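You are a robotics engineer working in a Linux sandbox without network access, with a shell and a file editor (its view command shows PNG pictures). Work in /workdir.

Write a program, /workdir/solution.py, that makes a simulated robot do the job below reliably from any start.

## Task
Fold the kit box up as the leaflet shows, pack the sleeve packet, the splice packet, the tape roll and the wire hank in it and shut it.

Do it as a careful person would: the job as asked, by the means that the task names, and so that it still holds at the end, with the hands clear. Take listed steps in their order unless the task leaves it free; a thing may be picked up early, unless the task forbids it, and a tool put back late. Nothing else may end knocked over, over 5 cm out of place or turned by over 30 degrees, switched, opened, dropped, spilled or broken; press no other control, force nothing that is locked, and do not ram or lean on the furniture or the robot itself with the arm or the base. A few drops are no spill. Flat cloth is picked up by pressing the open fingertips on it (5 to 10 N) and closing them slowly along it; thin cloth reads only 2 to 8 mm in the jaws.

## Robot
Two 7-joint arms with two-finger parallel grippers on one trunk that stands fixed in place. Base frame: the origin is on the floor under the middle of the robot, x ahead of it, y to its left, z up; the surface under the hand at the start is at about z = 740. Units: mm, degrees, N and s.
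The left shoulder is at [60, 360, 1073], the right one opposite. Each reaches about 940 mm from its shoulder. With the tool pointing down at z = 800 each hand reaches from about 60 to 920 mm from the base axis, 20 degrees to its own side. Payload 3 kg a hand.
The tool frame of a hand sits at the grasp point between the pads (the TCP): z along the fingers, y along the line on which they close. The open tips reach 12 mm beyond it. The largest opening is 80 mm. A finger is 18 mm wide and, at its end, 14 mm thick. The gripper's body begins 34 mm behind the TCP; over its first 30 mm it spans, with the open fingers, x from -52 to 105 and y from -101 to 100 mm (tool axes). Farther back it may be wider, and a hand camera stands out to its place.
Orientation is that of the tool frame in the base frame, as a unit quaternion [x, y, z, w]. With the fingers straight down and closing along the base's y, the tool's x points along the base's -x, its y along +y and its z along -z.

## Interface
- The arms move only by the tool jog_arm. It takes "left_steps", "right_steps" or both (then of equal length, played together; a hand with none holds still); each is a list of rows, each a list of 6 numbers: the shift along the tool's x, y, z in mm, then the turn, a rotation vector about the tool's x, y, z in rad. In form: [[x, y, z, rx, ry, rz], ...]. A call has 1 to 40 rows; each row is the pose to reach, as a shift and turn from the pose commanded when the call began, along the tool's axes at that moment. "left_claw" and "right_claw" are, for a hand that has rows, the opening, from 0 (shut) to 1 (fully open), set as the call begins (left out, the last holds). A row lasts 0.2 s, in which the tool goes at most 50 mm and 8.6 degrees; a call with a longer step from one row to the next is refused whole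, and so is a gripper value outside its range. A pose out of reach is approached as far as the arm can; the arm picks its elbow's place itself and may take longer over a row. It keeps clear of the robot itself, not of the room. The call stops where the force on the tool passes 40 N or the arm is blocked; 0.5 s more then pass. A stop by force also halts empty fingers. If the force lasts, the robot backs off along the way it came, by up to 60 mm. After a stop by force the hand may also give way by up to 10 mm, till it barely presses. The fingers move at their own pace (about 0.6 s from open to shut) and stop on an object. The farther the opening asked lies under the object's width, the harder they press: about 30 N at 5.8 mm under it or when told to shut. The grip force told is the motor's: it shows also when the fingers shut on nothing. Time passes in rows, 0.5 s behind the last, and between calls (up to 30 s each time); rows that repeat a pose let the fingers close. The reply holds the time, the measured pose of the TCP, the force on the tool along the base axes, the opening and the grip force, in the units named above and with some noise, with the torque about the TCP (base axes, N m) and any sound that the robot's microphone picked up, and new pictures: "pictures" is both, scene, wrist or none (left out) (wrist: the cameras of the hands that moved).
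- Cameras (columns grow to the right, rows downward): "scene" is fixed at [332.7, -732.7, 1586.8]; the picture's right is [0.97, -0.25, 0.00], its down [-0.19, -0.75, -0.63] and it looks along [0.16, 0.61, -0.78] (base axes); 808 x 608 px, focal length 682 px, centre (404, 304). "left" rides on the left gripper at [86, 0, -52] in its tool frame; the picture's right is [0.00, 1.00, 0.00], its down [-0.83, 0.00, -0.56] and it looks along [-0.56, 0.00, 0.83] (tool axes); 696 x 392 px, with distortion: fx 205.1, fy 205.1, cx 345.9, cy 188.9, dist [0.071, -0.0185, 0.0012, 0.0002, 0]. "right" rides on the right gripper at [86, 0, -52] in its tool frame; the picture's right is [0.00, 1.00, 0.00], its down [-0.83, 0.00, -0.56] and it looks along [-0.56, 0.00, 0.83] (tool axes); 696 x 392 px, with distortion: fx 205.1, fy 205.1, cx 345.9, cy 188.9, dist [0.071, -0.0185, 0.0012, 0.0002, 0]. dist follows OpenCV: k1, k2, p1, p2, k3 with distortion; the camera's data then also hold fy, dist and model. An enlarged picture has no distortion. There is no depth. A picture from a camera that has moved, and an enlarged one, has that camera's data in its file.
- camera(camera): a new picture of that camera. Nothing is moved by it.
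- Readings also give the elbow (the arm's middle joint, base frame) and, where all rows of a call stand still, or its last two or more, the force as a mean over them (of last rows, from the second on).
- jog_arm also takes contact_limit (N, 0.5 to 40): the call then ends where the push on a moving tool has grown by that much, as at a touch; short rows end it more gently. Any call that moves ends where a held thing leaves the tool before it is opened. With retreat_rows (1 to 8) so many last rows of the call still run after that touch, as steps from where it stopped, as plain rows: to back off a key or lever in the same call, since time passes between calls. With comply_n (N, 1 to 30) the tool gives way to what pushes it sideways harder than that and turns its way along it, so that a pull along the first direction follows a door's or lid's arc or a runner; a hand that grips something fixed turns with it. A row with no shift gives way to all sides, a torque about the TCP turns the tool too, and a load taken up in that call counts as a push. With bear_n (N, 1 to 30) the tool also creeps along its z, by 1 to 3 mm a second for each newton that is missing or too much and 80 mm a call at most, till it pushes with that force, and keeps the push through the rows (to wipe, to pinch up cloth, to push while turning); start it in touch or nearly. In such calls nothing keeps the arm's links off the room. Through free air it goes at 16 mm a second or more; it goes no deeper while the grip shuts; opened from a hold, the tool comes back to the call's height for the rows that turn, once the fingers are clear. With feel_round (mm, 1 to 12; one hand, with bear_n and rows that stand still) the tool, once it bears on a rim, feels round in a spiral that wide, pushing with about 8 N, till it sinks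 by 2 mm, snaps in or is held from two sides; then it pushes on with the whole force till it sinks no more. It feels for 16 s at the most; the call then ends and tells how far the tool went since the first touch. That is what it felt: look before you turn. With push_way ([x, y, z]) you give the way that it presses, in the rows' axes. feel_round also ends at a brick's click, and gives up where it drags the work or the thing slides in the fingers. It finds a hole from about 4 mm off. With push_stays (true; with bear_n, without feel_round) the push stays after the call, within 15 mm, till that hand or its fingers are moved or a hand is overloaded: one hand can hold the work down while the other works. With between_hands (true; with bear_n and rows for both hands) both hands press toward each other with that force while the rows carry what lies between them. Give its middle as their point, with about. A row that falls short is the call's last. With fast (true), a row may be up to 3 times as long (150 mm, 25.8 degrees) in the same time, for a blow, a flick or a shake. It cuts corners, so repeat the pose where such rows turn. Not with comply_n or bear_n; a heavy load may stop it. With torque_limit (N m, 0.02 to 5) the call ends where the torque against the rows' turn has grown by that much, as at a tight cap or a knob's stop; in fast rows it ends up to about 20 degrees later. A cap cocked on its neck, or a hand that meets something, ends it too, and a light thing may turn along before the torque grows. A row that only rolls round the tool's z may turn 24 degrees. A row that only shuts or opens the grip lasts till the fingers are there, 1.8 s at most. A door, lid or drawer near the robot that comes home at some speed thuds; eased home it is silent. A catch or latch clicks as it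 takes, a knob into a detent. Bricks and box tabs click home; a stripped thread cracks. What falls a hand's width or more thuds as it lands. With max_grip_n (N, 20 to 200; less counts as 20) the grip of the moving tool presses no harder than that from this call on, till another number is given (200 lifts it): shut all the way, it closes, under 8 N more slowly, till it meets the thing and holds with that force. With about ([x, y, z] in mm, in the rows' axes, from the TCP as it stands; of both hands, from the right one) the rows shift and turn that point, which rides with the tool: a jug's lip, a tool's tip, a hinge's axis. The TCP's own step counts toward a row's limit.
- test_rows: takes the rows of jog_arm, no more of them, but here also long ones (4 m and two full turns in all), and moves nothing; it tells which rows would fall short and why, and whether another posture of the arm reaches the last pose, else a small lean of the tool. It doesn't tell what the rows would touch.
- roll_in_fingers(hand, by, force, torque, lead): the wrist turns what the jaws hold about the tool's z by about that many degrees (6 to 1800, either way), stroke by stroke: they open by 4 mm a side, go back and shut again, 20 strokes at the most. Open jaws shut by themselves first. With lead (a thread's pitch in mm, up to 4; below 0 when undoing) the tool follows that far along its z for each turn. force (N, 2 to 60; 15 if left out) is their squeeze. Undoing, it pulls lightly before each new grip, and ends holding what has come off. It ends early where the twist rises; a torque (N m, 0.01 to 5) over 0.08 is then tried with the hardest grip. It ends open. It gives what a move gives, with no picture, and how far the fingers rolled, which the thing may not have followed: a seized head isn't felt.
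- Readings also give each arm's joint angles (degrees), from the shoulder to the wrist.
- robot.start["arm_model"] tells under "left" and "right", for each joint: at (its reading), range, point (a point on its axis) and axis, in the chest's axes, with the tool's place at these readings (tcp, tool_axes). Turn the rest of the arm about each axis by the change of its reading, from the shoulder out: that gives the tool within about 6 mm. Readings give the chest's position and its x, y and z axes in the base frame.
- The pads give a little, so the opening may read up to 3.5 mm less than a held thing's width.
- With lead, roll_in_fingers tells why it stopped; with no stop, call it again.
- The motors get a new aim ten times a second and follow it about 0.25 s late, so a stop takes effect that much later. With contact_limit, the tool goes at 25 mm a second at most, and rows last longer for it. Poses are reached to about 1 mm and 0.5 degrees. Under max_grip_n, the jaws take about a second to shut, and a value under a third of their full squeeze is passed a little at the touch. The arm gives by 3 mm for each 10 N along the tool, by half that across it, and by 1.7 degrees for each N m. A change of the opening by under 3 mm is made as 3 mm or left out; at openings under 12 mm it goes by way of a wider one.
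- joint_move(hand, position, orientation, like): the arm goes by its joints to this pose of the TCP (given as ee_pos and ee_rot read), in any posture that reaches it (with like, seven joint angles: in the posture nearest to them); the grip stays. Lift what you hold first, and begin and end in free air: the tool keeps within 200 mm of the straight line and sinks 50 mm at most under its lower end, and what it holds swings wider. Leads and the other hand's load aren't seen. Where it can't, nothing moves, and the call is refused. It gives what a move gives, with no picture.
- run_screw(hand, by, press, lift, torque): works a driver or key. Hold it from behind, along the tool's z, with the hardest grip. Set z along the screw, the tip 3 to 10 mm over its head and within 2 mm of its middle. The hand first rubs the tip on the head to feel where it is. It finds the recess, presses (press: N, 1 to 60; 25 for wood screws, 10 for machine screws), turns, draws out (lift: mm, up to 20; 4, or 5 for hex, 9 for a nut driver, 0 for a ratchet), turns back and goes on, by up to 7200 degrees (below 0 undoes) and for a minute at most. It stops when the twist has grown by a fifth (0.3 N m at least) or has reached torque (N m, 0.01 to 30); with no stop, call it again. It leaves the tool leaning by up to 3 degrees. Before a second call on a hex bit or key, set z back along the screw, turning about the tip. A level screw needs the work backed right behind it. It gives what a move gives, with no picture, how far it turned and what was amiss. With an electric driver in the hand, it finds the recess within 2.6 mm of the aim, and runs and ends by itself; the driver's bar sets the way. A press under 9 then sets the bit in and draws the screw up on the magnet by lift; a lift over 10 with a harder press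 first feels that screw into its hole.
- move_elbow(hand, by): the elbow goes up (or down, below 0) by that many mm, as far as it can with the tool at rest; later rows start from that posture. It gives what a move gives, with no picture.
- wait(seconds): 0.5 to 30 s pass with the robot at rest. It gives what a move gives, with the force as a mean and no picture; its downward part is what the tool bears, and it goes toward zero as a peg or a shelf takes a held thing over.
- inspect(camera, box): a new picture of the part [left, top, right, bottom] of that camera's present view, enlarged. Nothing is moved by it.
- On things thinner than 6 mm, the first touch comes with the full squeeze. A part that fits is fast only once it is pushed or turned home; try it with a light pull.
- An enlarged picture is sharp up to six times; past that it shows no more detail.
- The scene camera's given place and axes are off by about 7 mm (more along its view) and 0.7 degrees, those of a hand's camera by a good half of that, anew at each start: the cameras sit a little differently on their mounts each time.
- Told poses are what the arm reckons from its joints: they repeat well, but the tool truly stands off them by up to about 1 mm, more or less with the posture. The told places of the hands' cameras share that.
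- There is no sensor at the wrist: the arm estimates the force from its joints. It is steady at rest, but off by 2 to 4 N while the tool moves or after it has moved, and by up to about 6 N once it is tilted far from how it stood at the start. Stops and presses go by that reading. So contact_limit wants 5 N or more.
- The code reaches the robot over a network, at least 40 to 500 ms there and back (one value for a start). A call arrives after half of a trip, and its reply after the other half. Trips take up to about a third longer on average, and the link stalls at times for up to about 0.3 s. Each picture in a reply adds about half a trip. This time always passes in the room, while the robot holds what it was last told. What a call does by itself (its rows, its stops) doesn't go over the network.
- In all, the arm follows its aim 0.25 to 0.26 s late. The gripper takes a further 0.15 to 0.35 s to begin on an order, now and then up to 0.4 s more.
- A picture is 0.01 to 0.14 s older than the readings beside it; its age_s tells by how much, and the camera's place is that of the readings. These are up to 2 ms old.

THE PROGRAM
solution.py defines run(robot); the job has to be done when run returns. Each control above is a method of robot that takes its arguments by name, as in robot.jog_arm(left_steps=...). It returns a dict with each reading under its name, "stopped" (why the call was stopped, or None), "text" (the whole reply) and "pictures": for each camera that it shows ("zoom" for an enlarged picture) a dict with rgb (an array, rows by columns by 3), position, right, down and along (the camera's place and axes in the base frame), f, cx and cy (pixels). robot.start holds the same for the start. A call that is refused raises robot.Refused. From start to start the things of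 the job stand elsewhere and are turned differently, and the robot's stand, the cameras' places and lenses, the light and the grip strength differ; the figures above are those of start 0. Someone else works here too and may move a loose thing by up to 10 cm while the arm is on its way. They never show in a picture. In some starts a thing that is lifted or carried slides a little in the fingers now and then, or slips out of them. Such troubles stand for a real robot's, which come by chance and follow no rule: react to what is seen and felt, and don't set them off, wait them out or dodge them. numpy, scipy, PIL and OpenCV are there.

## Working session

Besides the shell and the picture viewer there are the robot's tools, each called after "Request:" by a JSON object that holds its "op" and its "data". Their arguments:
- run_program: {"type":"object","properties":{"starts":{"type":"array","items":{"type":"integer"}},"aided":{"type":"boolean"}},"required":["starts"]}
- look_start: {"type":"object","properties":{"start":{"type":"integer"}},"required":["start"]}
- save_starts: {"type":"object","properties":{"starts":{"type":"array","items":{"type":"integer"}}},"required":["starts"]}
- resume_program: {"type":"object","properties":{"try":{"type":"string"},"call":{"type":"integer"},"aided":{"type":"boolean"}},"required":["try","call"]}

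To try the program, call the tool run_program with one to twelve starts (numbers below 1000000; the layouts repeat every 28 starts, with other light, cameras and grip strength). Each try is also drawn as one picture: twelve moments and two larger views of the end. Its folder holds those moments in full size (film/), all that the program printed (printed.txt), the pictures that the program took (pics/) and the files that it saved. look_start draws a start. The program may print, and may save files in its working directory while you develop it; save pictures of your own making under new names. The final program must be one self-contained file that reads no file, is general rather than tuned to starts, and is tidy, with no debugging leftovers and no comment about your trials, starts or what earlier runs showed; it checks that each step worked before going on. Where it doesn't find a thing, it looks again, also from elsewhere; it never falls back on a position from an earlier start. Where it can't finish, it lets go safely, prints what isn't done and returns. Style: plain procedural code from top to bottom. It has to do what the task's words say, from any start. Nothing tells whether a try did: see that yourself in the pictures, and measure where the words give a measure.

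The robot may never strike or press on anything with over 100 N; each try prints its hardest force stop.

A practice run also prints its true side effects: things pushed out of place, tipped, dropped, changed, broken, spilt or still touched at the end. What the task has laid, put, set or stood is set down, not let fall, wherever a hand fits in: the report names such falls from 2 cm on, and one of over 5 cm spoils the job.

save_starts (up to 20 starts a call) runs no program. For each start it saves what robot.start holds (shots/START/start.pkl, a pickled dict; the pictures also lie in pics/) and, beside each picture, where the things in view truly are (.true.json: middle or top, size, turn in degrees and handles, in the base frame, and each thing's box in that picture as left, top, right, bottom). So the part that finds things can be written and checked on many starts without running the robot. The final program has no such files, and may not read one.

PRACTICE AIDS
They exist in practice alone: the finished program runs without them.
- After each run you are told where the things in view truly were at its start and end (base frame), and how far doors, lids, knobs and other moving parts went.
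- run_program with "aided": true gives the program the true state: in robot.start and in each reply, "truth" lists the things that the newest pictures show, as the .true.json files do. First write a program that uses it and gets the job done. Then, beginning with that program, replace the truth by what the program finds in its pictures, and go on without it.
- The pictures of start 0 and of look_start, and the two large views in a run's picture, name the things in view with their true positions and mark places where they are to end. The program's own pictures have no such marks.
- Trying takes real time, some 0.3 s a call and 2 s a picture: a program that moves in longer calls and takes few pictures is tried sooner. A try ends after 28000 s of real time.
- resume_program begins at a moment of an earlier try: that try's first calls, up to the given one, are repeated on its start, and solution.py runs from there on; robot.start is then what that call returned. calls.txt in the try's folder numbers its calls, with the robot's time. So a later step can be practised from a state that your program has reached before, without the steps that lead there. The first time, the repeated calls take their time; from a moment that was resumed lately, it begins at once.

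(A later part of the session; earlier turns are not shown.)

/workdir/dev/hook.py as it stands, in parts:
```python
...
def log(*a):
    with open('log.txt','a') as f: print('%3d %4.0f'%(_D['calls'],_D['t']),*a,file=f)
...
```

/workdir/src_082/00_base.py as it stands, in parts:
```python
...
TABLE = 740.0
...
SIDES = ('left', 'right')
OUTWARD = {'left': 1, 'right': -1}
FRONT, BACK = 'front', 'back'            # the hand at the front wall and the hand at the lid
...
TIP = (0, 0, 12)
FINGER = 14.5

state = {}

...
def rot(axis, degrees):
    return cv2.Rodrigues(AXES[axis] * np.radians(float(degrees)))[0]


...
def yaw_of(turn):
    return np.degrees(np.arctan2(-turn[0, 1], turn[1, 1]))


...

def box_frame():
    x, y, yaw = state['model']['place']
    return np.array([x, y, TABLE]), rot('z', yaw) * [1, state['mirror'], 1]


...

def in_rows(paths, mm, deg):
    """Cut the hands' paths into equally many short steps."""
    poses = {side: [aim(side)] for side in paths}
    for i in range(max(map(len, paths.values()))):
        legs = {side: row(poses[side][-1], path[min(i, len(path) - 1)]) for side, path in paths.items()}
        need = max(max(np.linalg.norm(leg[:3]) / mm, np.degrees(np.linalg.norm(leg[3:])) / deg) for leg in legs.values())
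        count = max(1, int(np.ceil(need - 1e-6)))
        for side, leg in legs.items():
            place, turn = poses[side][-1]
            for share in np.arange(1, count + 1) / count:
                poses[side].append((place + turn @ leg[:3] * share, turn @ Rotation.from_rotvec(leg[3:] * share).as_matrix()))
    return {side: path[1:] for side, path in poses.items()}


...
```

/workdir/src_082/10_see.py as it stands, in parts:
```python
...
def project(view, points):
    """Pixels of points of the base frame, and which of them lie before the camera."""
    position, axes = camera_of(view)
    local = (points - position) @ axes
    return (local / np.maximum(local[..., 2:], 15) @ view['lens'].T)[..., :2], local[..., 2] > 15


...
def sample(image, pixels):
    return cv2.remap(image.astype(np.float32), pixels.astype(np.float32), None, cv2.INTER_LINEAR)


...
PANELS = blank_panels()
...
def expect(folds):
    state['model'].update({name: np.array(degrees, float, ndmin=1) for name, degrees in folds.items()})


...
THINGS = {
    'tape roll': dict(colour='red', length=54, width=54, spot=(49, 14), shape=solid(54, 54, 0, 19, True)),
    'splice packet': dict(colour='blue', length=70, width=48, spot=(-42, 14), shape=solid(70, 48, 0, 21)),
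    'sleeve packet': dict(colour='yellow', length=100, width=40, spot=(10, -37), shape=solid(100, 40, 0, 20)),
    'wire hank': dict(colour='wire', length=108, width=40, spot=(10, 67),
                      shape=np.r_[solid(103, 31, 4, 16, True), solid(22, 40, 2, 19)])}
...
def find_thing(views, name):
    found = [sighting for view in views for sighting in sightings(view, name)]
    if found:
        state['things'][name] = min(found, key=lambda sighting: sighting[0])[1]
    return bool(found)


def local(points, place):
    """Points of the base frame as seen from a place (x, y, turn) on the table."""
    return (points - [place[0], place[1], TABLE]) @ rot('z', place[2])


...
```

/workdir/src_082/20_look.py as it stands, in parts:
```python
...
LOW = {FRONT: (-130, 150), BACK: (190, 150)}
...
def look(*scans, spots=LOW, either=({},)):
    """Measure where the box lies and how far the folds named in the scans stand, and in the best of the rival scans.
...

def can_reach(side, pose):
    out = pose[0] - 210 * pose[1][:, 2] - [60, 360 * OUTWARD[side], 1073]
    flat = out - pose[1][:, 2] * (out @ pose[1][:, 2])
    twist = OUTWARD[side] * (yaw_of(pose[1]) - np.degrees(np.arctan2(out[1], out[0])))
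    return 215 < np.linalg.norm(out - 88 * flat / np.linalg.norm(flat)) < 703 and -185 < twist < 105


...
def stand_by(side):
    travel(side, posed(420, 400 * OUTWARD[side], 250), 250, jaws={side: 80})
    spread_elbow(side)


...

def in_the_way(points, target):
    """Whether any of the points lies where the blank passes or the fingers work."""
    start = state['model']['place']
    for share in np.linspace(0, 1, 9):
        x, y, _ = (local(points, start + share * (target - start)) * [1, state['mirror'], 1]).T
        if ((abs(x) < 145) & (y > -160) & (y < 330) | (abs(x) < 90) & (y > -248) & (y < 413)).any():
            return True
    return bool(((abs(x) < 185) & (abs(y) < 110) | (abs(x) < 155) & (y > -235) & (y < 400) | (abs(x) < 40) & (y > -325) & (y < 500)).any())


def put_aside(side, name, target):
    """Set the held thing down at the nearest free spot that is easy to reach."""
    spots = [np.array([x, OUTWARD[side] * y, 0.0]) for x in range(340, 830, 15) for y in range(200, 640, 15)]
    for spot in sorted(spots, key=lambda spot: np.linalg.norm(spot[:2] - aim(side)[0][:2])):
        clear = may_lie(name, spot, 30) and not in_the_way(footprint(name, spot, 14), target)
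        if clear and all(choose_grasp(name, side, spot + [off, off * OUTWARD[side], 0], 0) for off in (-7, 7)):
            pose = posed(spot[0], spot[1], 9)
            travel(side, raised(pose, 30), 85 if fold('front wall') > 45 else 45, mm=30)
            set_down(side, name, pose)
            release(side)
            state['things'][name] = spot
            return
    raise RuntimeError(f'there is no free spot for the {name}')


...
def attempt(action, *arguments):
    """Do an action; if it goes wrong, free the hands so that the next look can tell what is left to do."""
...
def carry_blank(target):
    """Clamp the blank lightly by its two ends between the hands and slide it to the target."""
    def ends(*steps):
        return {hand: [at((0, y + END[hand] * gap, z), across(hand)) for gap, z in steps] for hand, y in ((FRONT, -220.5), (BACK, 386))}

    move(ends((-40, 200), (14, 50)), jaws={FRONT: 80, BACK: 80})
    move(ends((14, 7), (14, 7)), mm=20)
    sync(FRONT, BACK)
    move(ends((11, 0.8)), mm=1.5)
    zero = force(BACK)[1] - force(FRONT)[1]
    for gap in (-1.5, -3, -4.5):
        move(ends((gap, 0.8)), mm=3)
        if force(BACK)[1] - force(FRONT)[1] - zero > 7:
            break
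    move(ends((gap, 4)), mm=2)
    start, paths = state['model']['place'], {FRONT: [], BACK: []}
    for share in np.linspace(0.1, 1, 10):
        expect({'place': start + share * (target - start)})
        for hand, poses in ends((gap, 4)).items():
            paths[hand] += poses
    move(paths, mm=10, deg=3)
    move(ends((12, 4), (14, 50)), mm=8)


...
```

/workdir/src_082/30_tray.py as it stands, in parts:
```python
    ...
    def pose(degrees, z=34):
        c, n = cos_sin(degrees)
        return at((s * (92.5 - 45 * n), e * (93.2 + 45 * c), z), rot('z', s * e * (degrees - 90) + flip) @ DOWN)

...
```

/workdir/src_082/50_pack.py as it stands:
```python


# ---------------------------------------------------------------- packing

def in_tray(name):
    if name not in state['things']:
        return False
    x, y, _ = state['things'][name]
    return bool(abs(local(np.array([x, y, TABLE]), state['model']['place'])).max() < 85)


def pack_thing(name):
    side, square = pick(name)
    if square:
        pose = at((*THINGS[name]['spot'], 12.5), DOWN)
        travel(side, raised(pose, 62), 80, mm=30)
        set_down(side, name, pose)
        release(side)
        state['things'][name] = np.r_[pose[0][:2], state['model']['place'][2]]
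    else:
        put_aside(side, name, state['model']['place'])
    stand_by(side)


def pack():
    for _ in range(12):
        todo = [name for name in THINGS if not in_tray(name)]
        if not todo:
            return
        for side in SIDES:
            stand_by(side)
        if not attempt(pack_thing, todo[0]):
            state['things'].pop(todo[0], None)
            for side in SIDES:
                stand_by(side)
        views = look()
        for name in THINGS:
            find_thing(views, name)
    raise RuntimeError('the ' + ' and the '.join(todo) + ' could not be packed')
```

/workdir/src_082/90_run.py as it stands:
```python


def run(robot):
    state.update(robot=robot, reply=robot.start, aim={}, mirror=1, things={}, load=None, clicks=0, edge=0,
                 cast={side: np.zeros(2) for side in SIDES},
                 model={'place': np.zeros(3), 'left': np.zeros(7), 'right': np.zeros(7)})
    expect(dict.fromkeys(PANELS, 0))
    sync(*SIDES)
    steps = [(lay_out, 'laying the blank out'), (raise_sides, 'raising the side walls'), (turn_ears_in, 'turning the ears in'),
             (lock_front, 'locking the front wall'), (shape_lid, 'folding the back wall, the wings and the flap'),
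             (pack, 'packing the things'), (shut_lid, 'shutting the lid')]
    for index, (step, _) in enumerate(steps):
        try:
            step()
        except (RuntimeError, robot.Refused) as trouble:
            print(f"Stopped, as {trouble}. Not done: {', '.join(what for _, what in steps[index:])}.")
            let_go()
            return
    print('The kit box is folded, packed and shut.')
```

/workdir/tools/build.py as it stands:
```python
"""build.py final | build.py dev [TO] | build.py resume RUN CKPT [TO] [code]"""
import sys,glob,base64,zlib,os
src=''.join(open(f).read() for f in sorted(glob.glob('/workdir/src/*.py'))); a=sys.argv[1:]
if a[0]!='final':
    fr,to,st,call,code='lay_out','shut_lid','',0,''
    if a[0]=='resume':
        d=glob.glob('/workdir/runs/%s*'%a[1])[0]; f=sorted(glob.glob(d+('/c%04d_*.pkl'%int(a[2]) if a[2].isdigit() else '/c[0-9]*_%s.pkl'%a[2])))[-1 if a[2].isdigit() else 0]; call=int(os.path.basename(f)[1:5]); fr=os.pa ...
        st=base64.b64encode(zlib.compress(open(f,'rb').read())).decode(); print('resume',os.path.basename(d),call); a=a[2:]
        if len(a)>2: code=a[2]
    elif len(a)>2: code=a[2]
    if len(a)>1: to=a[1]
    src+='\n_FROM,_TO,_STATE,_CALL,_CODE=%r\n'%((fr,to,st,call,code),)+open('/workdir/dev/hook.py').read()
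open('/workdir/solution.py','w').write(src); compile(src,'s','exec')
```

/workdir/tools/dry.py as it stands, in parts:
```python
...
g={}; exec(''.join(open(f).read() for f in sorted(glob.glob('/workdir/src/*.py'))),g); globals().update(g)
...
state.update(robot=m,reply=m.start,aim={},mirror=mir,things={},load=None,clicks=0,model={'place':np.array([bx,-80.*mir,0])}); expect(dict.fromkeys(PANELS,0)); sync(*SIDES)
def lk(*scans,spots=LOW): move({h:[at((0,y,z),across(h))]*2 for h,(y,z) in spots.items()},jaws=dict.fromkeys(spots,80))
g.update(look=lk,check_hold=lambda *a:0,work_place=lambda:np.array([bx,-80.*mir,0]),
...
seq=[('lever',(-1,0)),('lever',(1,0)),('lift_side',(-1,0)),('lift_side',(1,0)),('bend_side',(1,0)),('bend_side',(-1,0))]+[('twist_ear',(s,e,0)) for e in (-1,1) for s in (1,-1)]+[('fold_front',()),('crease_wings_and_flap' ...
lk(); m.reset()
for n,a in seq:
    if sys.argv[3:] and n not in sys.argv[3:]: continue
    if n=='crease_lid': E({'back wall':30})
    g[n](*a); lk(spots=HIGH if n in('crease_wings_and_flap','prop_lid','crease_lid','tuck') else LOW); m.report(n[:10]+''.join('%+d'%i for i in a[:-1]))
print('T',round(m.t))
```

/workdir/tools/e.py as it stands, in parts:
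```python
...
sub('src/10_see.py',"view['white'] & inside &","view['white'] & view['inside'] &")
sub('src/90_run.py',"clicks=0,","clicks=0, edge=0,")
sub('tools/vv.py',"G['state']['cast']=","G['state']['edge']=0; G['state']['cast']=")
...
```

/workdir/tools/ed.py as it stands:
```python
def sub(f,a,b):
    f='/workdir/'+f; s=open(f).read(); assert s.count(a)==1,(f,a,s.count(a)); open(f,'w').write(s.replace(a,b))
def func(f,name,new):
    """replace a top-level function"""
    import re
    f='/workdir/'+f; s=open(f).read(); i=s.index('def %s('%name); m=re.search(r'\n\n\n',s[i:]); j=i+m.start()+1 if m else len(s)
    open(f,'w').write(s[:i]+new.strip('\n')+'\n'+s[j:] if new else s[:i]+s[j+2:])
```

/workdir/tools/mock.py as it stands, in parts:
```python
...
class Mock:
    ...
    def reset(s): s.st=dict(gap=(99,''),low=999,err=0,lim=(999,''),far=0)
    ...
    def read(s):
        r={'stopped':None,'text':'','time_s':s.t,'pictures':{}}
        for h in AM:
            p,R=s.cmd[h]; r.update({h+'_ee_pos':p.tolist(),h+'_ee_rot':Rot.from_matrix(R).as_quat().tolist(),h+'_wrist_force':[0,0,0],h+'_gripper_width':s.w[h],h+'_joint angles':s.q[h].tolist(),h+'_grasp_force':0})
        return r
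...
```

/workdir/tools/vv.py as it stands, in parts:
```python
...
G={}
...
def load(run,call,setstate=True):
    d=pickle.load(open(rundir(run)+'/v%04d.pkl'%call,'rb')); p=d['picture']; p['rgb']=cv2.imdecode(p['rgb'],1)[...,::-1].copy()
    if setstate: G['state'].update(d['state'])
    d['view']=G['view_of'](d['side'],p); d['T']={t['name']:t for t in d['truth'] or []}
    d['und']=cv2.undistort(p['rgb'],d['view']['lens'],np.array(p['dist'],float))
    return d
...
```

```bash
cd /workdir && awk '$1>=425' runs/082_start206/log.txt | cut -c1-200
```

```text
426  848 choose_grasp splice packet right [487 -455 182] [180, 0, 0, 0, 0, 0] d[2 -1 -0]
429  852 find_thing  splice packet [491 -454 180] err[0 -1 0] d[2 -1 -0]
434  860 pick splice packet  d[2 -1 -0]
439  876 pack_thing splice packet  d[2 -1 -0]
442  879 look  n286 0.4% d[2 -1 0]
442  879 find_thing  tape roll [603 -60 94] err[0 -2 0] d[2 -1 0]
442  879 find_thing  splice packet MISS d[2 -1 0]
442  879 find_thing  sleeve packet [787 -515 7] err[5 -6 2] d[2 -1 0]
442  879 find_thing  wire hank [854 338 17] err[-7 -6 -13] d[2 -1 0]
446  890 choose_grasp sleeve packet right [787 -515 7] [0, 0, 0, 0, 0, 0] d[2 -1 0]
449  895 find_thing  sleeve packet [789 -521 8] err[3 0 1] d[2 -1 0]
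454  904 pick sleeve packet  d[2 -1 0]
456  913   STOP row 13 (right hand): changed by as much as was aske
459  920 pack_thing sleeve packet  d[2 -1 0]
462  923 look  n277 0.3% d[2 -1 -0]
462  923 find_thing  tape roll [602 -62 81] err[1 0 0] d[2 -1 -0]
462  923 find_thing  splice packet [511 -69 186] err[3 7 -6] d[2 -1 -0]
462  923 find_thing  sleeve packet MISS d[2 -1 -0]
462  923 find_thing  wire hank MISS d[2 -1 -0]
466  934 choose_grasp wire hank left [854 338 17] [0, 0, -10, 0, 0, 0] d[2 -1 -0]
469  939 find_thing  wire hank [847 332 2] err[0 0 2] d[2 -1 -0]
474  948 pick wire hank  d[2 -1 -0]
474  948 choose_grasp wire hank left [813 328 0] 0 [0, 0, 0, 0, 0, 0] d[2 -1 -0]
474  948 choose_grasp wire hank left [827 342 0] 0 [0, 0, 0, 0, 0, 0] d[2 -1 -0]
476  953   STOP row 7 (left hand): changed by as much as was asked;
477  956 put_aside left wire hank [554 -76 0]  d[2 -1 -0]
479  961 pack_thing wire hank  d[2 -1 -0]
482  964 look  n280 0.3% d[2 -1 -0]
482  964 find_thing  tape roll [602 -61 84] err[1 -1 0] d[2 -1 -0]
482  964 find_thing  splice packet [913 -543 87] err[-399 481 -87] d[2 -1 -0]
482  964 find_thing  sleeve packet MISS d[2 -1 -0]
482  964 find_thing  wire hank MISS d[2 -1 -0]
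486  975 choose_grasp splice packet right [913 -543 87] None d[2 -1 -0]
486  975   FAIL pick splice packet RuntimeError('there is no room to take the splice packet') d[2 -1 -0] |f [-134.1 -324.0 249.6] F[0 0 -1] w80.1 |b [-133.2 477.3 249.8] F[-2 -2 0] w79.5
489  981 let_go  d[2 -1 -0]
496  989 look  n291 0.3% d[2 -1 -0]
496  989 find_thing  tape roll [602 -62 82] err[1 0 0] d[2 -1 -0]
496  989 find_thing  splice packet MISS d[2 -1 -0]
496  989 find_thing  sleeve packet MISS d[2 -1 -0]
496  989 find_thing  wire hank [828 341 15] err[-6 -6 -15] d[2 -1 -0]
506 1006 find_thing  splice packet MISS d[2 -1 -0]
512 1012 find_thing  splice packet MISS d[2 -1 -0]
518 1020 find_thing  splice packet MISS d[2 -1 -0]
518 1020   FAIL pick splice packet RuntimeError('the splice packet was not found or not gripped') d[2 -1 -0] |f [-74.8 -384.3 320.1] F[1 -1 0] w80.1 |b [-74.3 537.0 319.9] F[-1 -1 -1] w79.5
521 1026 let_go  d[2 -1 -0]
528 1039 look  n279 0.3% d[2 -1 -0]
528 1039 find_thing  tape roll [602 -62 173] err[1 0 0] d[2 -1 -0]
528 1039 find_thing  splice packet [511 -69 186] err[3 7 -6] d[2 -1 -0]
528 1039 find_thing  sleeve packet MISS d[2 -1 -0]
528 1039 find_thing  wire hank MISS d[2 -1 -0]
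532 1050 choose_grasp wire hank left [828 341 15] [0, 0, 0, 0, 0, 0] d[2 -1 -0]
535 1055 find_thing  wire hank [820 335 179] err[2 0 1] d[2 -1 -0]
536 1057 choose_grasp wire hank left [820 335 -1] [0, 0, 0, 0, 0, 0] d[2 -1 -0]
538 1058 find_thing  wire hank [820 336 179] err[2 -1 1] d[2 -1 -0]
543 1067 pick wire hank  d[2 -1 -0]
548 1083 pack_thing wire hank  d[2 -1 -0]
551 1086 look  n292 0.3% d[2 -1 0]
551 1086 find_thing  tape roll [602 -64 0] err[1 2 0] d[2 -1 0]
551 1086 find_thing  splice packet MISS d[2 -1 0]
551 1086 find_thing  sleeve packet MISS d[2 -1 0]
551 1086 find_thing  wire hank [565 2 180] err[1 -11 1] d[2 -1 0]
551 1086 pack  d[2 -1 0]
571 1142 prop_lid  B=21 L=-1 d[2 -1 0]
574 1145 look  n256 0.7% d[3 -2 -0]
591 1200 crease_lid  B=50 L=45 d[3 0 -0]
594 1204 look  n171 1.0% d[2 -3 -0]
614 1259 tuck  Rb=90 B=88 L=94 Fl=85 d[2 2 -0]
617 1262 look  n353 1.6% d[2 -2 -0]
620 1270 look   back w:87 lid:93 flap:90 n324 0.6% d[1 -2 0]
620 1270 shut_lid  d[1 -2 0]
```

```bash
cd /workdir && python - <<'E'
import glob,pickle
t=pickle.load(open('runs/082_start209/v0002.pkl','rb'))['truth']
print([x['name'] for x in t])
last=None
for f in sorted(glob.glob('runs/082_start209/v*.pkl')):
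    t=pickle.load(open(f,'rb'))['truth'] or []
    for x in t:
        if not x['name'].startswith('kit box') and x['name'] not in('tape roll','splice packet','sleeve packet','wire hank'):
            cur=(x['name'],tuple(round(v) for v in x['centre']),x.get('yaw'))
            if cur!=last: print(f[-9:],cur)
            last=cur
E
cat tools/vv.py | head -50; ls runs/082_start206/v048*
```

```text
['kit box', 'sleeve packet', 'kit box inside', 'splice packet', 'tape roll', 'wire hank', 'kit box left back ear', 'kit box left lid wing', 'kit box back wall', 'kit box lid', 'kit box left side', 'kit box inner wall', 'kit box right front ear', 'kit box wall top', 'kit box lid flap', 'kit box right back ear']
v0005.pkl ('parts bin', (825, -425, 777), -88.0)
"""helpers: load the src program and saved views"""
import glob,pickle,numpy as np,cv2,os,sys
G={}
exec(''.join(open(f).read() for f in sorted(glob.glob('/workdir/src/*.py'))),G)
G['state']['edge']=0; G['state']['cast']={'left':np.zeros(2),'right':np.zeros(2)}
def rundir(run): return sorted(glob.glob('/workdir/runs/%s*'%run))[0]
def load(run,call,setstate=True):
    d=pickle.load(open(rundir(run)+'/v%04d.pkl'%call,'rb')); p=d['picture']; p['rgb']=cv2.imdecode(p['rgb'],1)[...,::-1].copy()
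    if setstate: G['state'].update(d['state'])
    d['view']=G['view_of'](d['side'],p); d['T']={t['name']:t for t in d['truth'] or []}
    d['und']=cv2.undistort(p['rgb'],d['view']['lens'],np.array(p['dist'],float))
    return d
def calls(run): return [int(os.path.basename(f)[1:5]) for f in sorted(glob.glob(rundir(run)+'/v*.pkl'))]
def classes(v):
    o=np.zeros(v['warm'].shape+(3,),np.uint8)
    for k,c in dict(table=(0,110,0),card=(160,110,60),white=(255,255,255),red=(255,0,0),yellow=(255,255,0),blue=(0,0,255)).items(): o[v[k]]=c
    return o
def overlay(d):
    im=d['und'].copy(); fr=G['panel_frames']()
    for n,p in G['PANELS'].items():
        s,t=fr[n]; px,ok=G['project'](d['view'],(np.r_[p['rim']]+[0,0,1.5])@t.T+s)
        for q in px[ok]:
            if 0<=q[0]<695 and 0<=q[1]<391: im[int(round(q[1])),int(round(q[0]))]=(255,0,255)
    return im
def sheet(ims,cols=2,name='/workdir/view/s.png',scale=1):
    ims=list(ims)
    while len(ims)%cols: ims.append(0*ims[0])
    o=np.vstack([np.hstack(ims[i:i+cols]) for i in range(0,len(ims),cols)])
    cv2.imwrite(name,cv2.resize(o,None,fx=scale,fy=scale,interpolation=cv2.INTER_AREA)[...,::-1])
if __name__=='__main__':
    ims=[]
    for a in sys.argv[2:]:
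        r,c=a.split('/'); d=load(r,int(c))
        ims+={'c':lambda:[d['und'],classes(d['view'])],'o':lambda:[overlay(d)],'p':lambda:[d['und']]}[sys.argv[1]]()
    sheet(ims)
def relook(run,cs,*scans,pre=None,fn=None):
    D=[load(run,c) for c in cs]; it=iter([d['view'] for d in D]*3)
    G.update(move=lambda *a,**k:0,sync=lambda *a:0,snapshot=lambda h:next(it))
    if pre: G['expect'](pre)
    try: V=G['look'](*scans,spots=dict(list(G['LOW'].items())[:len(cs)])); c,t=G['overlap'](V)
    except RuntimeError as e: print(e); return D
    print(run,cs,G['state']['model']['place'].round(1),{n:round(G['fold'](n),1) for s in scans for n in s},'%.1f%%'%(100*t/c),'left',len(list(it)))
    return D
runs/082_start206/v0481.pkl
runs/082_start206/v0482.pkl
```

```bash
cd /workdir && python tools/vv.py p 082_start206/481 082_start206/482 082_start209/2 082_start209/3 && python - <<'E'
import pickle
for r in ('082_start206/v0482','082_start206/v0005','082_start206/v0006'):
    t=pickle.load(open('runs/%s.pkl'%r,'rb'))['truth']
    print([(x['name'],x['centre']) for x in t if not x['name'].startswith('kit box')])
E
```

```text
[('sleeve packet', [564.0, -114.0, 753.0]), ('splice packet', [514.0, -62.0, 753.0]), ('tape roll', [603.0, -62.0, 752.0]), ('wire hank', [822.0, 335.0, 750.0])]
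[('sleeve packet', [792.0, -521.0, 750.0]), ('splice packet', [490.0, -382.0, 750.0]), ('tape roll', [764.0, 257.0, 749.0]), ('wire hank', [847.0, 332.0, 750.0])]
[('sleeve packet', [792.0, -521.0, 750.0]), ('splice packet', [490.0, -382.0, 750.0]), ('tape roll', [764.0, 257.0, 749.0]), ('wire hank', [847.0, 332.0, 750.0])]
```

View /workdir/view/s.png

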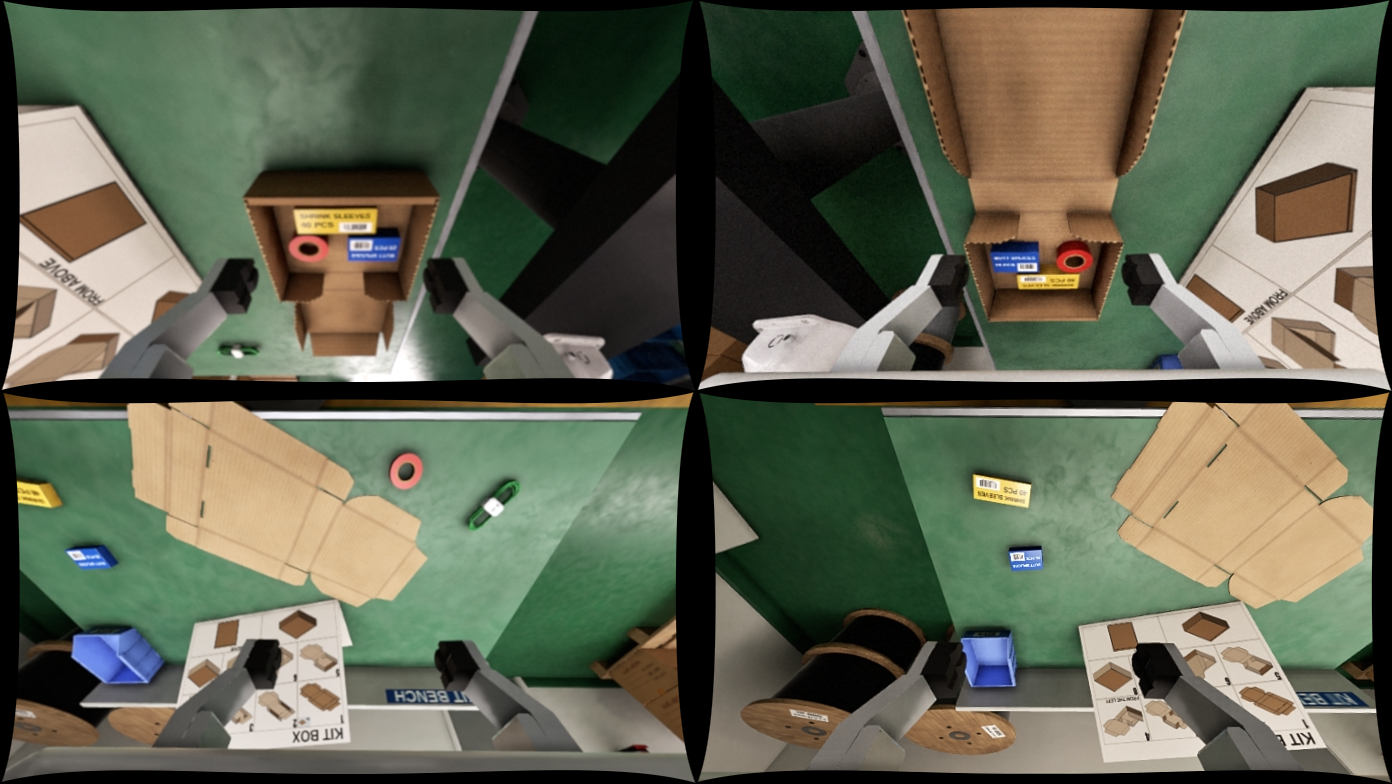

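```bash
cd /workdir/tools && cat > pas.py <<'E'
from vv import *
import re
S=G['state']; seen={}
for d in sorted(glob.glob('/workdir/runs/0[6-9]*')):
    try: L=open(d+'/log.txt').read()
    except: continue
    m=re.search(r'survey \[(.*?)\] edge (\S+) ends \S+ \S+ leaf \[(.*?)\]',L)
    if not m: continue
    n=int(d.split('start')[1]); seen[n%28]=(d[14:],m)
for k in sorted(seen):
    d,m=seen[k]; S.update(mirror=-1 if k in(1,12) else 1,edge=float(m[2]),leaflet=[float(x) for x in m[3].split()],model={'place':np.array([float(x) for x in m[1].split()])})
    t=G['work_place'](); rim=np.vstack([p['rim'] for p in G['PANELS'].values()])*[1,S['mirror'],1]; o=[]
    P=G['passage'](t) if 'passage' in G else np.linspace(S['model']['place'],t,11)
    for p in P:
        x,y,_=G['local'](rim@G['rot']('z',p[2]).T+[p[0],p[1],740],S['leaflet']).T
        o.append(np.hypot(np.minimum(x,0),np.maximum(abs(y)-210,0)).min())
    print(k,d,S['model']['place'],t.round(),np.round(o).astype(int).tolist(), (P-np.linspace(S['model']['place'],t,11))[:,0].round().astype(int).tolist() if 'passage' in G else '')
E
python pas.py
```

```text
0 081_start168 [554.   9.  12.] [530. -80.   0.] [514, 515, 513, 511, 509, 508, 507, 506, 506, 506, 507] 
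1 076_start169 [553.  40.  -6.] [530.  80.   0.] [78, 81, 84, 87, 90, 93, 96, 99, 103, 106, 109] 
2 081_start170 [495. -61.  18.] [441. -80.   0.] [10, 19, 28, 38, 46, 51, 54, 56, 58, 60, 62] 
3 081_start171 [615. -89.  36.] [560. -80.   0.] [46, 55, 64, 74, 85, 96, 108, 120, 132, 136, 135] 
4 082_start172 [535. -43.  19.] [560. -80.   0.] [142, 142, 143, 144, 145, 147, 148, 150, 150, 148, 142] 
5 081_start173 [ 561. -148.    3.] [559. -80.   0.] [43, 45, 47, 48, 50, 52, 53, 55, 57, 58, 60] 
6 082_start202 [ 595. -147.   15.] [610. -80.   0.] [145, 145, 146, 146, 146, 141, 136, 130, 125, 118, 110] 
7 082_start203 [560. -44. -14.] [555. -80.   0.] [9, 15, 20, 25, 31, 37, 43, 48, 54, 60, 67] 
8 082_start204 [472. -80. -15.] [457. -80.   0.] [26, 35, 44, 52, 57, 60, 62, 62, 62, 62, 62] 
9 082_start205 [ 511. -176.   12.] [530. -80.   0.] [105, 105, 106, 107, 107, 108, 109, 110, 111, 113, 114] 
10 082_start206 [556. -53.   1.] [560. -80.   0.] [97, 97, 97, 97, 96, 96, 96, 96, 95, 95, 95] 
11 082_start207 [503. -28.   1.] [450. -80.   0.] [4, 10, 15, 21, 26, 32, 37, 41, 46, 52, 57] 
12 082_start208 [507. 121. -19.] [448.  80.   0.] [2, 10, 19, 28, 37, 46, 55, 59, 61, 62, 64] 
13 082_start209 [396.  87. -27.] [464. -80.   0.] [10, 8, 7, 6, 7, 8, 10, 14, 19, 25, 32] 
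14 082_start210 [639. -96.  34.] [610. -80.   0.] [71, 76, 83, 90, 97, 106, 116, 126, 133, 141, 146] 
15 071_start127 [ 415. -109.    1.] [456. -80.   0.] [106, 102, 97, 93, 88, 84, 79, 75, 70, 66, 61] 
16 074_start184 [515.  98.  13.] [467. -80.   0.] [17, 21, 25, 29, 34, 38, 42, 47, 51, 56, 61] 
17 074_start185 [ 564. -164.   16.] [503. -80.   0.] [26, 34, 41, 48, 51, 53, 54, 55, 56, 58, 60] 
18 076_start186 [483. -86.   2.] [422. -80.   0.] [0, 0, 4, 10, 16, 23, 29, 36, 42, 49, 55] 
19 074_start187 [591. -16.  30.] [560. -80.   0.] [75, 83, 92, 101, 110, 120, 130, 139, 138, 136, 130] 
20 062_start48 [677. -71.  12.] [605. -80.   0.] [30, 39, 48, 58, 68, 77, 87, 96, 105, 112, 117] 
21 074_start189 [ 593. -166.  -14.] [555. -80.   0.] [15, 22, 31, 44, 56, 67, 79, 89, 99, 109, 118] 
22 066_start50 [571. -83.  -3.] [610. -80.   0.] [129, 126, 124, 122, 119, 117, 115, 112, 110, 108, 105] 
23 076_start191 [469.  63. -29.] [510. -80.   0.] [49, 55, 62, 69, 77, 85, 93, 92, 84, 74, 65] 
24 071_start136 [561. -56. -13.] [560. -80.   0.] [77, 83, 90, 96, 102, 109, 116, 122, 126, 128, 130] 
25 076_start193 [476.   1.   5.] [530. -80.   0.] [102, 95, 88, 81, 76, 70, 64, 59, 53, 48, 42] 
26 076_start194 [486. -27.  12.] [502. -80.   0.] [76, 78, 79, 80, 78, 76, 73, 69, 66, 63, 57] 
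27 076_start195 [658. -96.   5.] [605. -80.   0.] [19, 25, 31, 37, 43, 48, 52, 56, 61, 65, 70] 
```

```bash
cd /workdir/tools && cat > tray.py <<'E'
from vv import *
import re
S=G['state']; out={}
for d in sorted(glob.glob('/workdir/runs/0[7-9]*')):
    try: L=open(d+'/log.txt').read().split('\n')
    except: continue
    i=[k for k,l in enumerate(L) if ' shape_lid ' in l]
    if not i: continue
    for l in L[i[0]:]:
        if ' pack ' in l: break
        if ' look ' not in l: continue
        c=int(l.split()[0]); r=d[14:]
        try: D=[load(r,c-1),load(r,c)]
        except: continue
        origin,axes=G['box_frame']()
        pts=origin+np.array([[(x,y,20) for x in range(-76,77,4) for y in range(-76,85,4)]])@axes.T
        T={**D[0]['T'],**D[1]['T']}
        for n,t in G['THINGS'].items():
            col=t['colour'].replace('wire','table')
            v=max(G['sample'](x['view'][col],G['project'](x['view'],pts)[0]).sum() for x in D)
            ins=n in T and abs(G['local'](np.array(T[n]['centre']),S['model']['place']))[:2].max()<90
            out.setdefault((n,bool(ins)),[]).append((round(float(v)),r[-3:],c))
for k,v in sorted(out.items()):
    v.sort(); print(k,len(v),v[:6] if k[1] else v[-6:],'median',v[len(v)//2][0])
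E
python tray.py
```

```text
('sleeve packet', False) 72 [(263, '189', 465), (265, '189', 485), (278, '187', 471), (281, '185', 490), (281, '187', 491), (287, '185', 510)] median 0
('sleeve packet', True) 56 [(199, '180', 483), (221, '193', 575), (223, '169', 471), (225, '146', 458), (226, '180', 463), (227, '169', 491)] median 251
('splice packet', False) 44 [(212, '185', 510), (214, '185', 490), (215, '189', 445), (219, '184', 525), (220, '187', 471), (221, '189', 465)] median 0
('splice packet', True) 84 [(175, '123', 478), (190, '210', 481), (191, '123', 435), (194, '169', 491), (196, '120', 468), (196, '123', 455)] median 220
('tape roll', False) 17 [(176, '185', 470), (176, '189', 465), (177, '185', 450), (179, '184', 502), (179, '189', 425), (183, '184', 525)] median 175
('tape roll', True) 111 [(132, '180', 483), (144, '180', 463), (146, '123', 478), (152, '146', 478), (152, '169', 491), (152, '172', 480)] median 172
('wire hank', False) 102 [(1, '191', 494), (1, '210', 501), (141, '184', 548), (152, '185', 510), (152, '189', 485), (158, '187', 491)] median 0
('wire hank', True) 26 [(137, '193', 595), (138, '186', 503), (139, '194', 553), (140, '209', 530), (142, '202', 509), (144, '171', 536)] median 150
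```

```bash
cd /workdir/tools && python - <<'E'
from ed import *
sub('src/00_base.py','''def in_rows(paths, mm, deg):''','''def wrist_from_shoulder(side, pose):
    out = pose[0] - 210 * pose[1][:, 2] - [60, 360 * OUTWARD[side], 1073]
    flat = out - pose[1][:, 2] * (out @ pose[1][:, 2])
    return out - 88 * flat / np.linalg.norm(flat)


def off_shoulder(side, pose):
    """The pose itself, or one farther out where the elbow cannot fold far enough for it."""
    x, y, z = wrist_from_shoulder(side, pose)
    short = np.sqrt(max(LEAST_REACH ** 2 - z ** 2, 0)) / np.hypot(x, y) - 1
    return pose[0] + max(short, 0) * np.array([x, y, 0]), pose[1]


def in_rows(paths, mm, deg):''')
sub('src/00_base.py','''    return {side: path[1:] for side, path in poses.items()}''','''    return {side: [off_shoulder(side, pose) for pose in path[1:]] for side, path in poses.items()}''')
sub('src/00_base.py','''FINGER = 14.5
''','''FINGER = 14.5
LEAST_REACH, MOST_REACH = 213, 703       # from the shoulder to the wrist
''')
func('src/20_look.py','can_reach','''def can_reach(side, pose):
    wrist = wrist_from_shoulder(side, pose)
    twist = OUTWARD[side] * (yaw_of(pose[1]) - np.degrees(np.arctan2(wrist[1], wrist[0])))
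    return LEAST_REACH + 2 < np.linalg.norm(wrist) < MOST_REACH and -185 < twist < 105
''')
sub('src/20_look.py','range(340, 830, 15)','range(370, 830, 15)')
sub('src/20_look.py','for gap in (-1.5, -3, -4.5):','for gap in (-3, -4.5):')
sub('src/20_look.py','- zero > 7:','- zero > 9:')
sub('src/20_look.py','''def in_the_way(points, target):
    """Whether any of the points lies where the blank passes or the fingers work."""
    start = state['model']['place']
    for share in np.linspace(0, 1, 9):
        x, y, _ = (local(points, start + share * (target - start)) * [1, state['mirror'], 1]).T
''','''def passage(target):
    """The places through which the blank slides to the target, swerving round the leaflet's foot."""
    rim = np.vstack([part['rim'] for part in PANELS.values()]) * [1, state['mirror'], 1]
    places = np.linspace(state['model']['place'], target, 11)
    for step, place in enumerate(places[:-1]):
        x, y, _ = local(rim @ rot('z', place[2]).T + [place[0], place[1], TABLE], state['leaflet']).T
        place[0] -= np.clip(x[abs(y) < 230] + 25, 0, min(10 * step, 25)).max(initial=0)
    return places


def in_the_way(points, target):
    """Whether any of the points lies where the blank passes or the fingers work."""
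    for place in passage(target):
        x, y, _ = (local(points, place) * [1, state['mirror'], 1]).T
''')
sub('src/20_look.py','''    start, paths = state['model']['place'], {FRONT: [], BACK: []}
    for share in np.linspace(0.1, 1, 10):
        expect({'place': start + share * (target - start)})
''','''    paths = {FRONT: [], BACK: []}
    for place in passage(target)[1:]:
        expect({'place': place})
''')
sub('src/50_pack.py','''def pack_thing(name):''','''def shows_in_tray(views, name):
    """Whether a thing's colour shows between the walls; the wire is green like the table."""
    origin, axes = box_frame()
    points = origin + np.array([[(x, y, 20) for x in range(-76, 77, 4) for y in range(-76, 85, 4)]]) @ axes.T
    colour = THINGS[name]['colour'].replace('wire', 'table')
    return any(sample(view[colour], project(view, points)[0]).sum() > 50 for view in views)


def pack_thing(name):''')
func('src/50_pack.py','pack','''def pack():
    for _ in range(13):
        views = look()
        unseen = [name for name in THINGS if not shows_in_tray(views, name)]
        for name in unseen:
            find_thing(views, name)
        todo = [name for name in unseen if not in_tray(name)]
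        if not todo:
            return
        for side in SIDES:
            stand_by(side)
        if not attempt(pack_thing, todo[0]):
            state['things'].pop(todo[0], None)
            for side in SIDES:
                stand_by(side)
    raise RuntimeError('the ' + ' and the '.join(todo) + ' could not be packed')
''')
sub('src/90_run.py','''            step()
''','''            if not attempt(step):
                step()
''')
E
python pas.py | awk '{print}' | cut -c1-200 | grep -v "\[0, 0, 0, 0, 0, 0, 0, 0, 0, 0, 0\]"; cd ..; tail -5 src/50_pack.py; cat > /tmp/dry2.py <<'E'
import sys,re
s=open('/workdir/tools/dry.py').read()
s=s.replace("lk(); m.reset()","""lk(); m.reset()
_o=g['off_shoulder']
import traceback
HIT={}
def osh(side,pose):
    r=_o(side,pose); d=np.linalg.norm(r[0]-pose[0])
    if d>0:
        n=[x.name for x in traceback.extract_stack() if x.name not in('osh','move','in_rows','<dictcomp>','<listcomp>')][-1]; HIT[n]=max(HIT.get(n,0),round(d,1))
    return r
g['off_shoulder']=osh
m.report=lambda *a:0
""").replace("print('T',round(m.t))","print(sys.argv[1:],HIT)").replace("def lk(*scans,spots=LOW)","def lk(*scans,spots=LOW,either=0)").replace("edge=0","edge=0").replace("clicks=0,","clicks=0,edge=bx-160,")
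exec(s)
E
for x in 422 450 530; do for m in 1 -1; do timeout 500 python /tmp/dry2.py $x $m 2>&1 | tail -3 & done; done; wait
```

```text
2 081_start170 [495. -61.  18.] [441. -80.   0.] [10, 25, 28, 38, 46, 51, 54, 56, 58, 60, 62] [0, -6, 0, 0, 0, 0, 0, 0, 0, 0, 0]
7 082_start203 [560. -44. -14.] [555. -80.   0.] [9, 24, 32, 29, 31, 37, 43, 48, 54, 60, 67] [0, -10, -13, -4, 0, 0, 0, 0, 0, 0, 0]
11 082_start207 [503. -28.   1.] [450. -80.   0.] [4, 20, 28, 30, 30, 32, 37, 41, 46, 52, 57] [0, -10, -13, -10, -3, 0, 0, 0, 0, 0, 0]
12 082_start208 [507. 121. -19.] [448.  80.   0.] [2, 20, 25, 28, 37, 46, 55, 59, 61, 62, 64] [0, -10, -6, 0, 0, 0, 0, 0, 0, 0, 0]
13 082_start209 [396.  87. -27.] [464. -80.   0.] [10, 17, 25, 29, 30, 32, 32, 31, 30, 27, 32] [0, -10, -20, -25, -25, -25, -22, -17, -11, -2, 0]
16 074_start184 [515.  98.  13.] [467. -80.   0.] [17, 25, 25, 29, 34, 38, 42, 47, 51, 56, 61] [0, -4, 0, 0, 0, 0, 0, 0, 0, 0, 0]
18 076_start186 [483. -86.   2.] [422. -80.   0.] [0, 7, 23, 25, 25, 25, 29, 36, 42, 49, 55] [0, -10, -20, -15, -9, -3, 0, 0, 0, 0, 0]
21 074_start189 [ 593. -166.  -14.] [555. -80.   0.] [15, 25, 31, 44, 56, 67, 79, 89, 99, 109, 118] [0, -3, 0, 0, 0, 0, 0, 0, 0, 0, 0]
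        if not attempt(pack_thing, todo[0]):
            state['things'].pop(todo[0], None)
            for side in SIDES:
                stand_by(side)
    raise RuntimeError('the ' + ' and the '.join(todo) + ' could not be packed')
['450', '1'] {}
['530', '1'] {}
['422', '1'] {}
['450', '-1'] {}
['422', '-1'] {}
['530', '-1'] {}
```

```bash
cd /workdir && python tools/build.py dev
```

```text
(no output)
```

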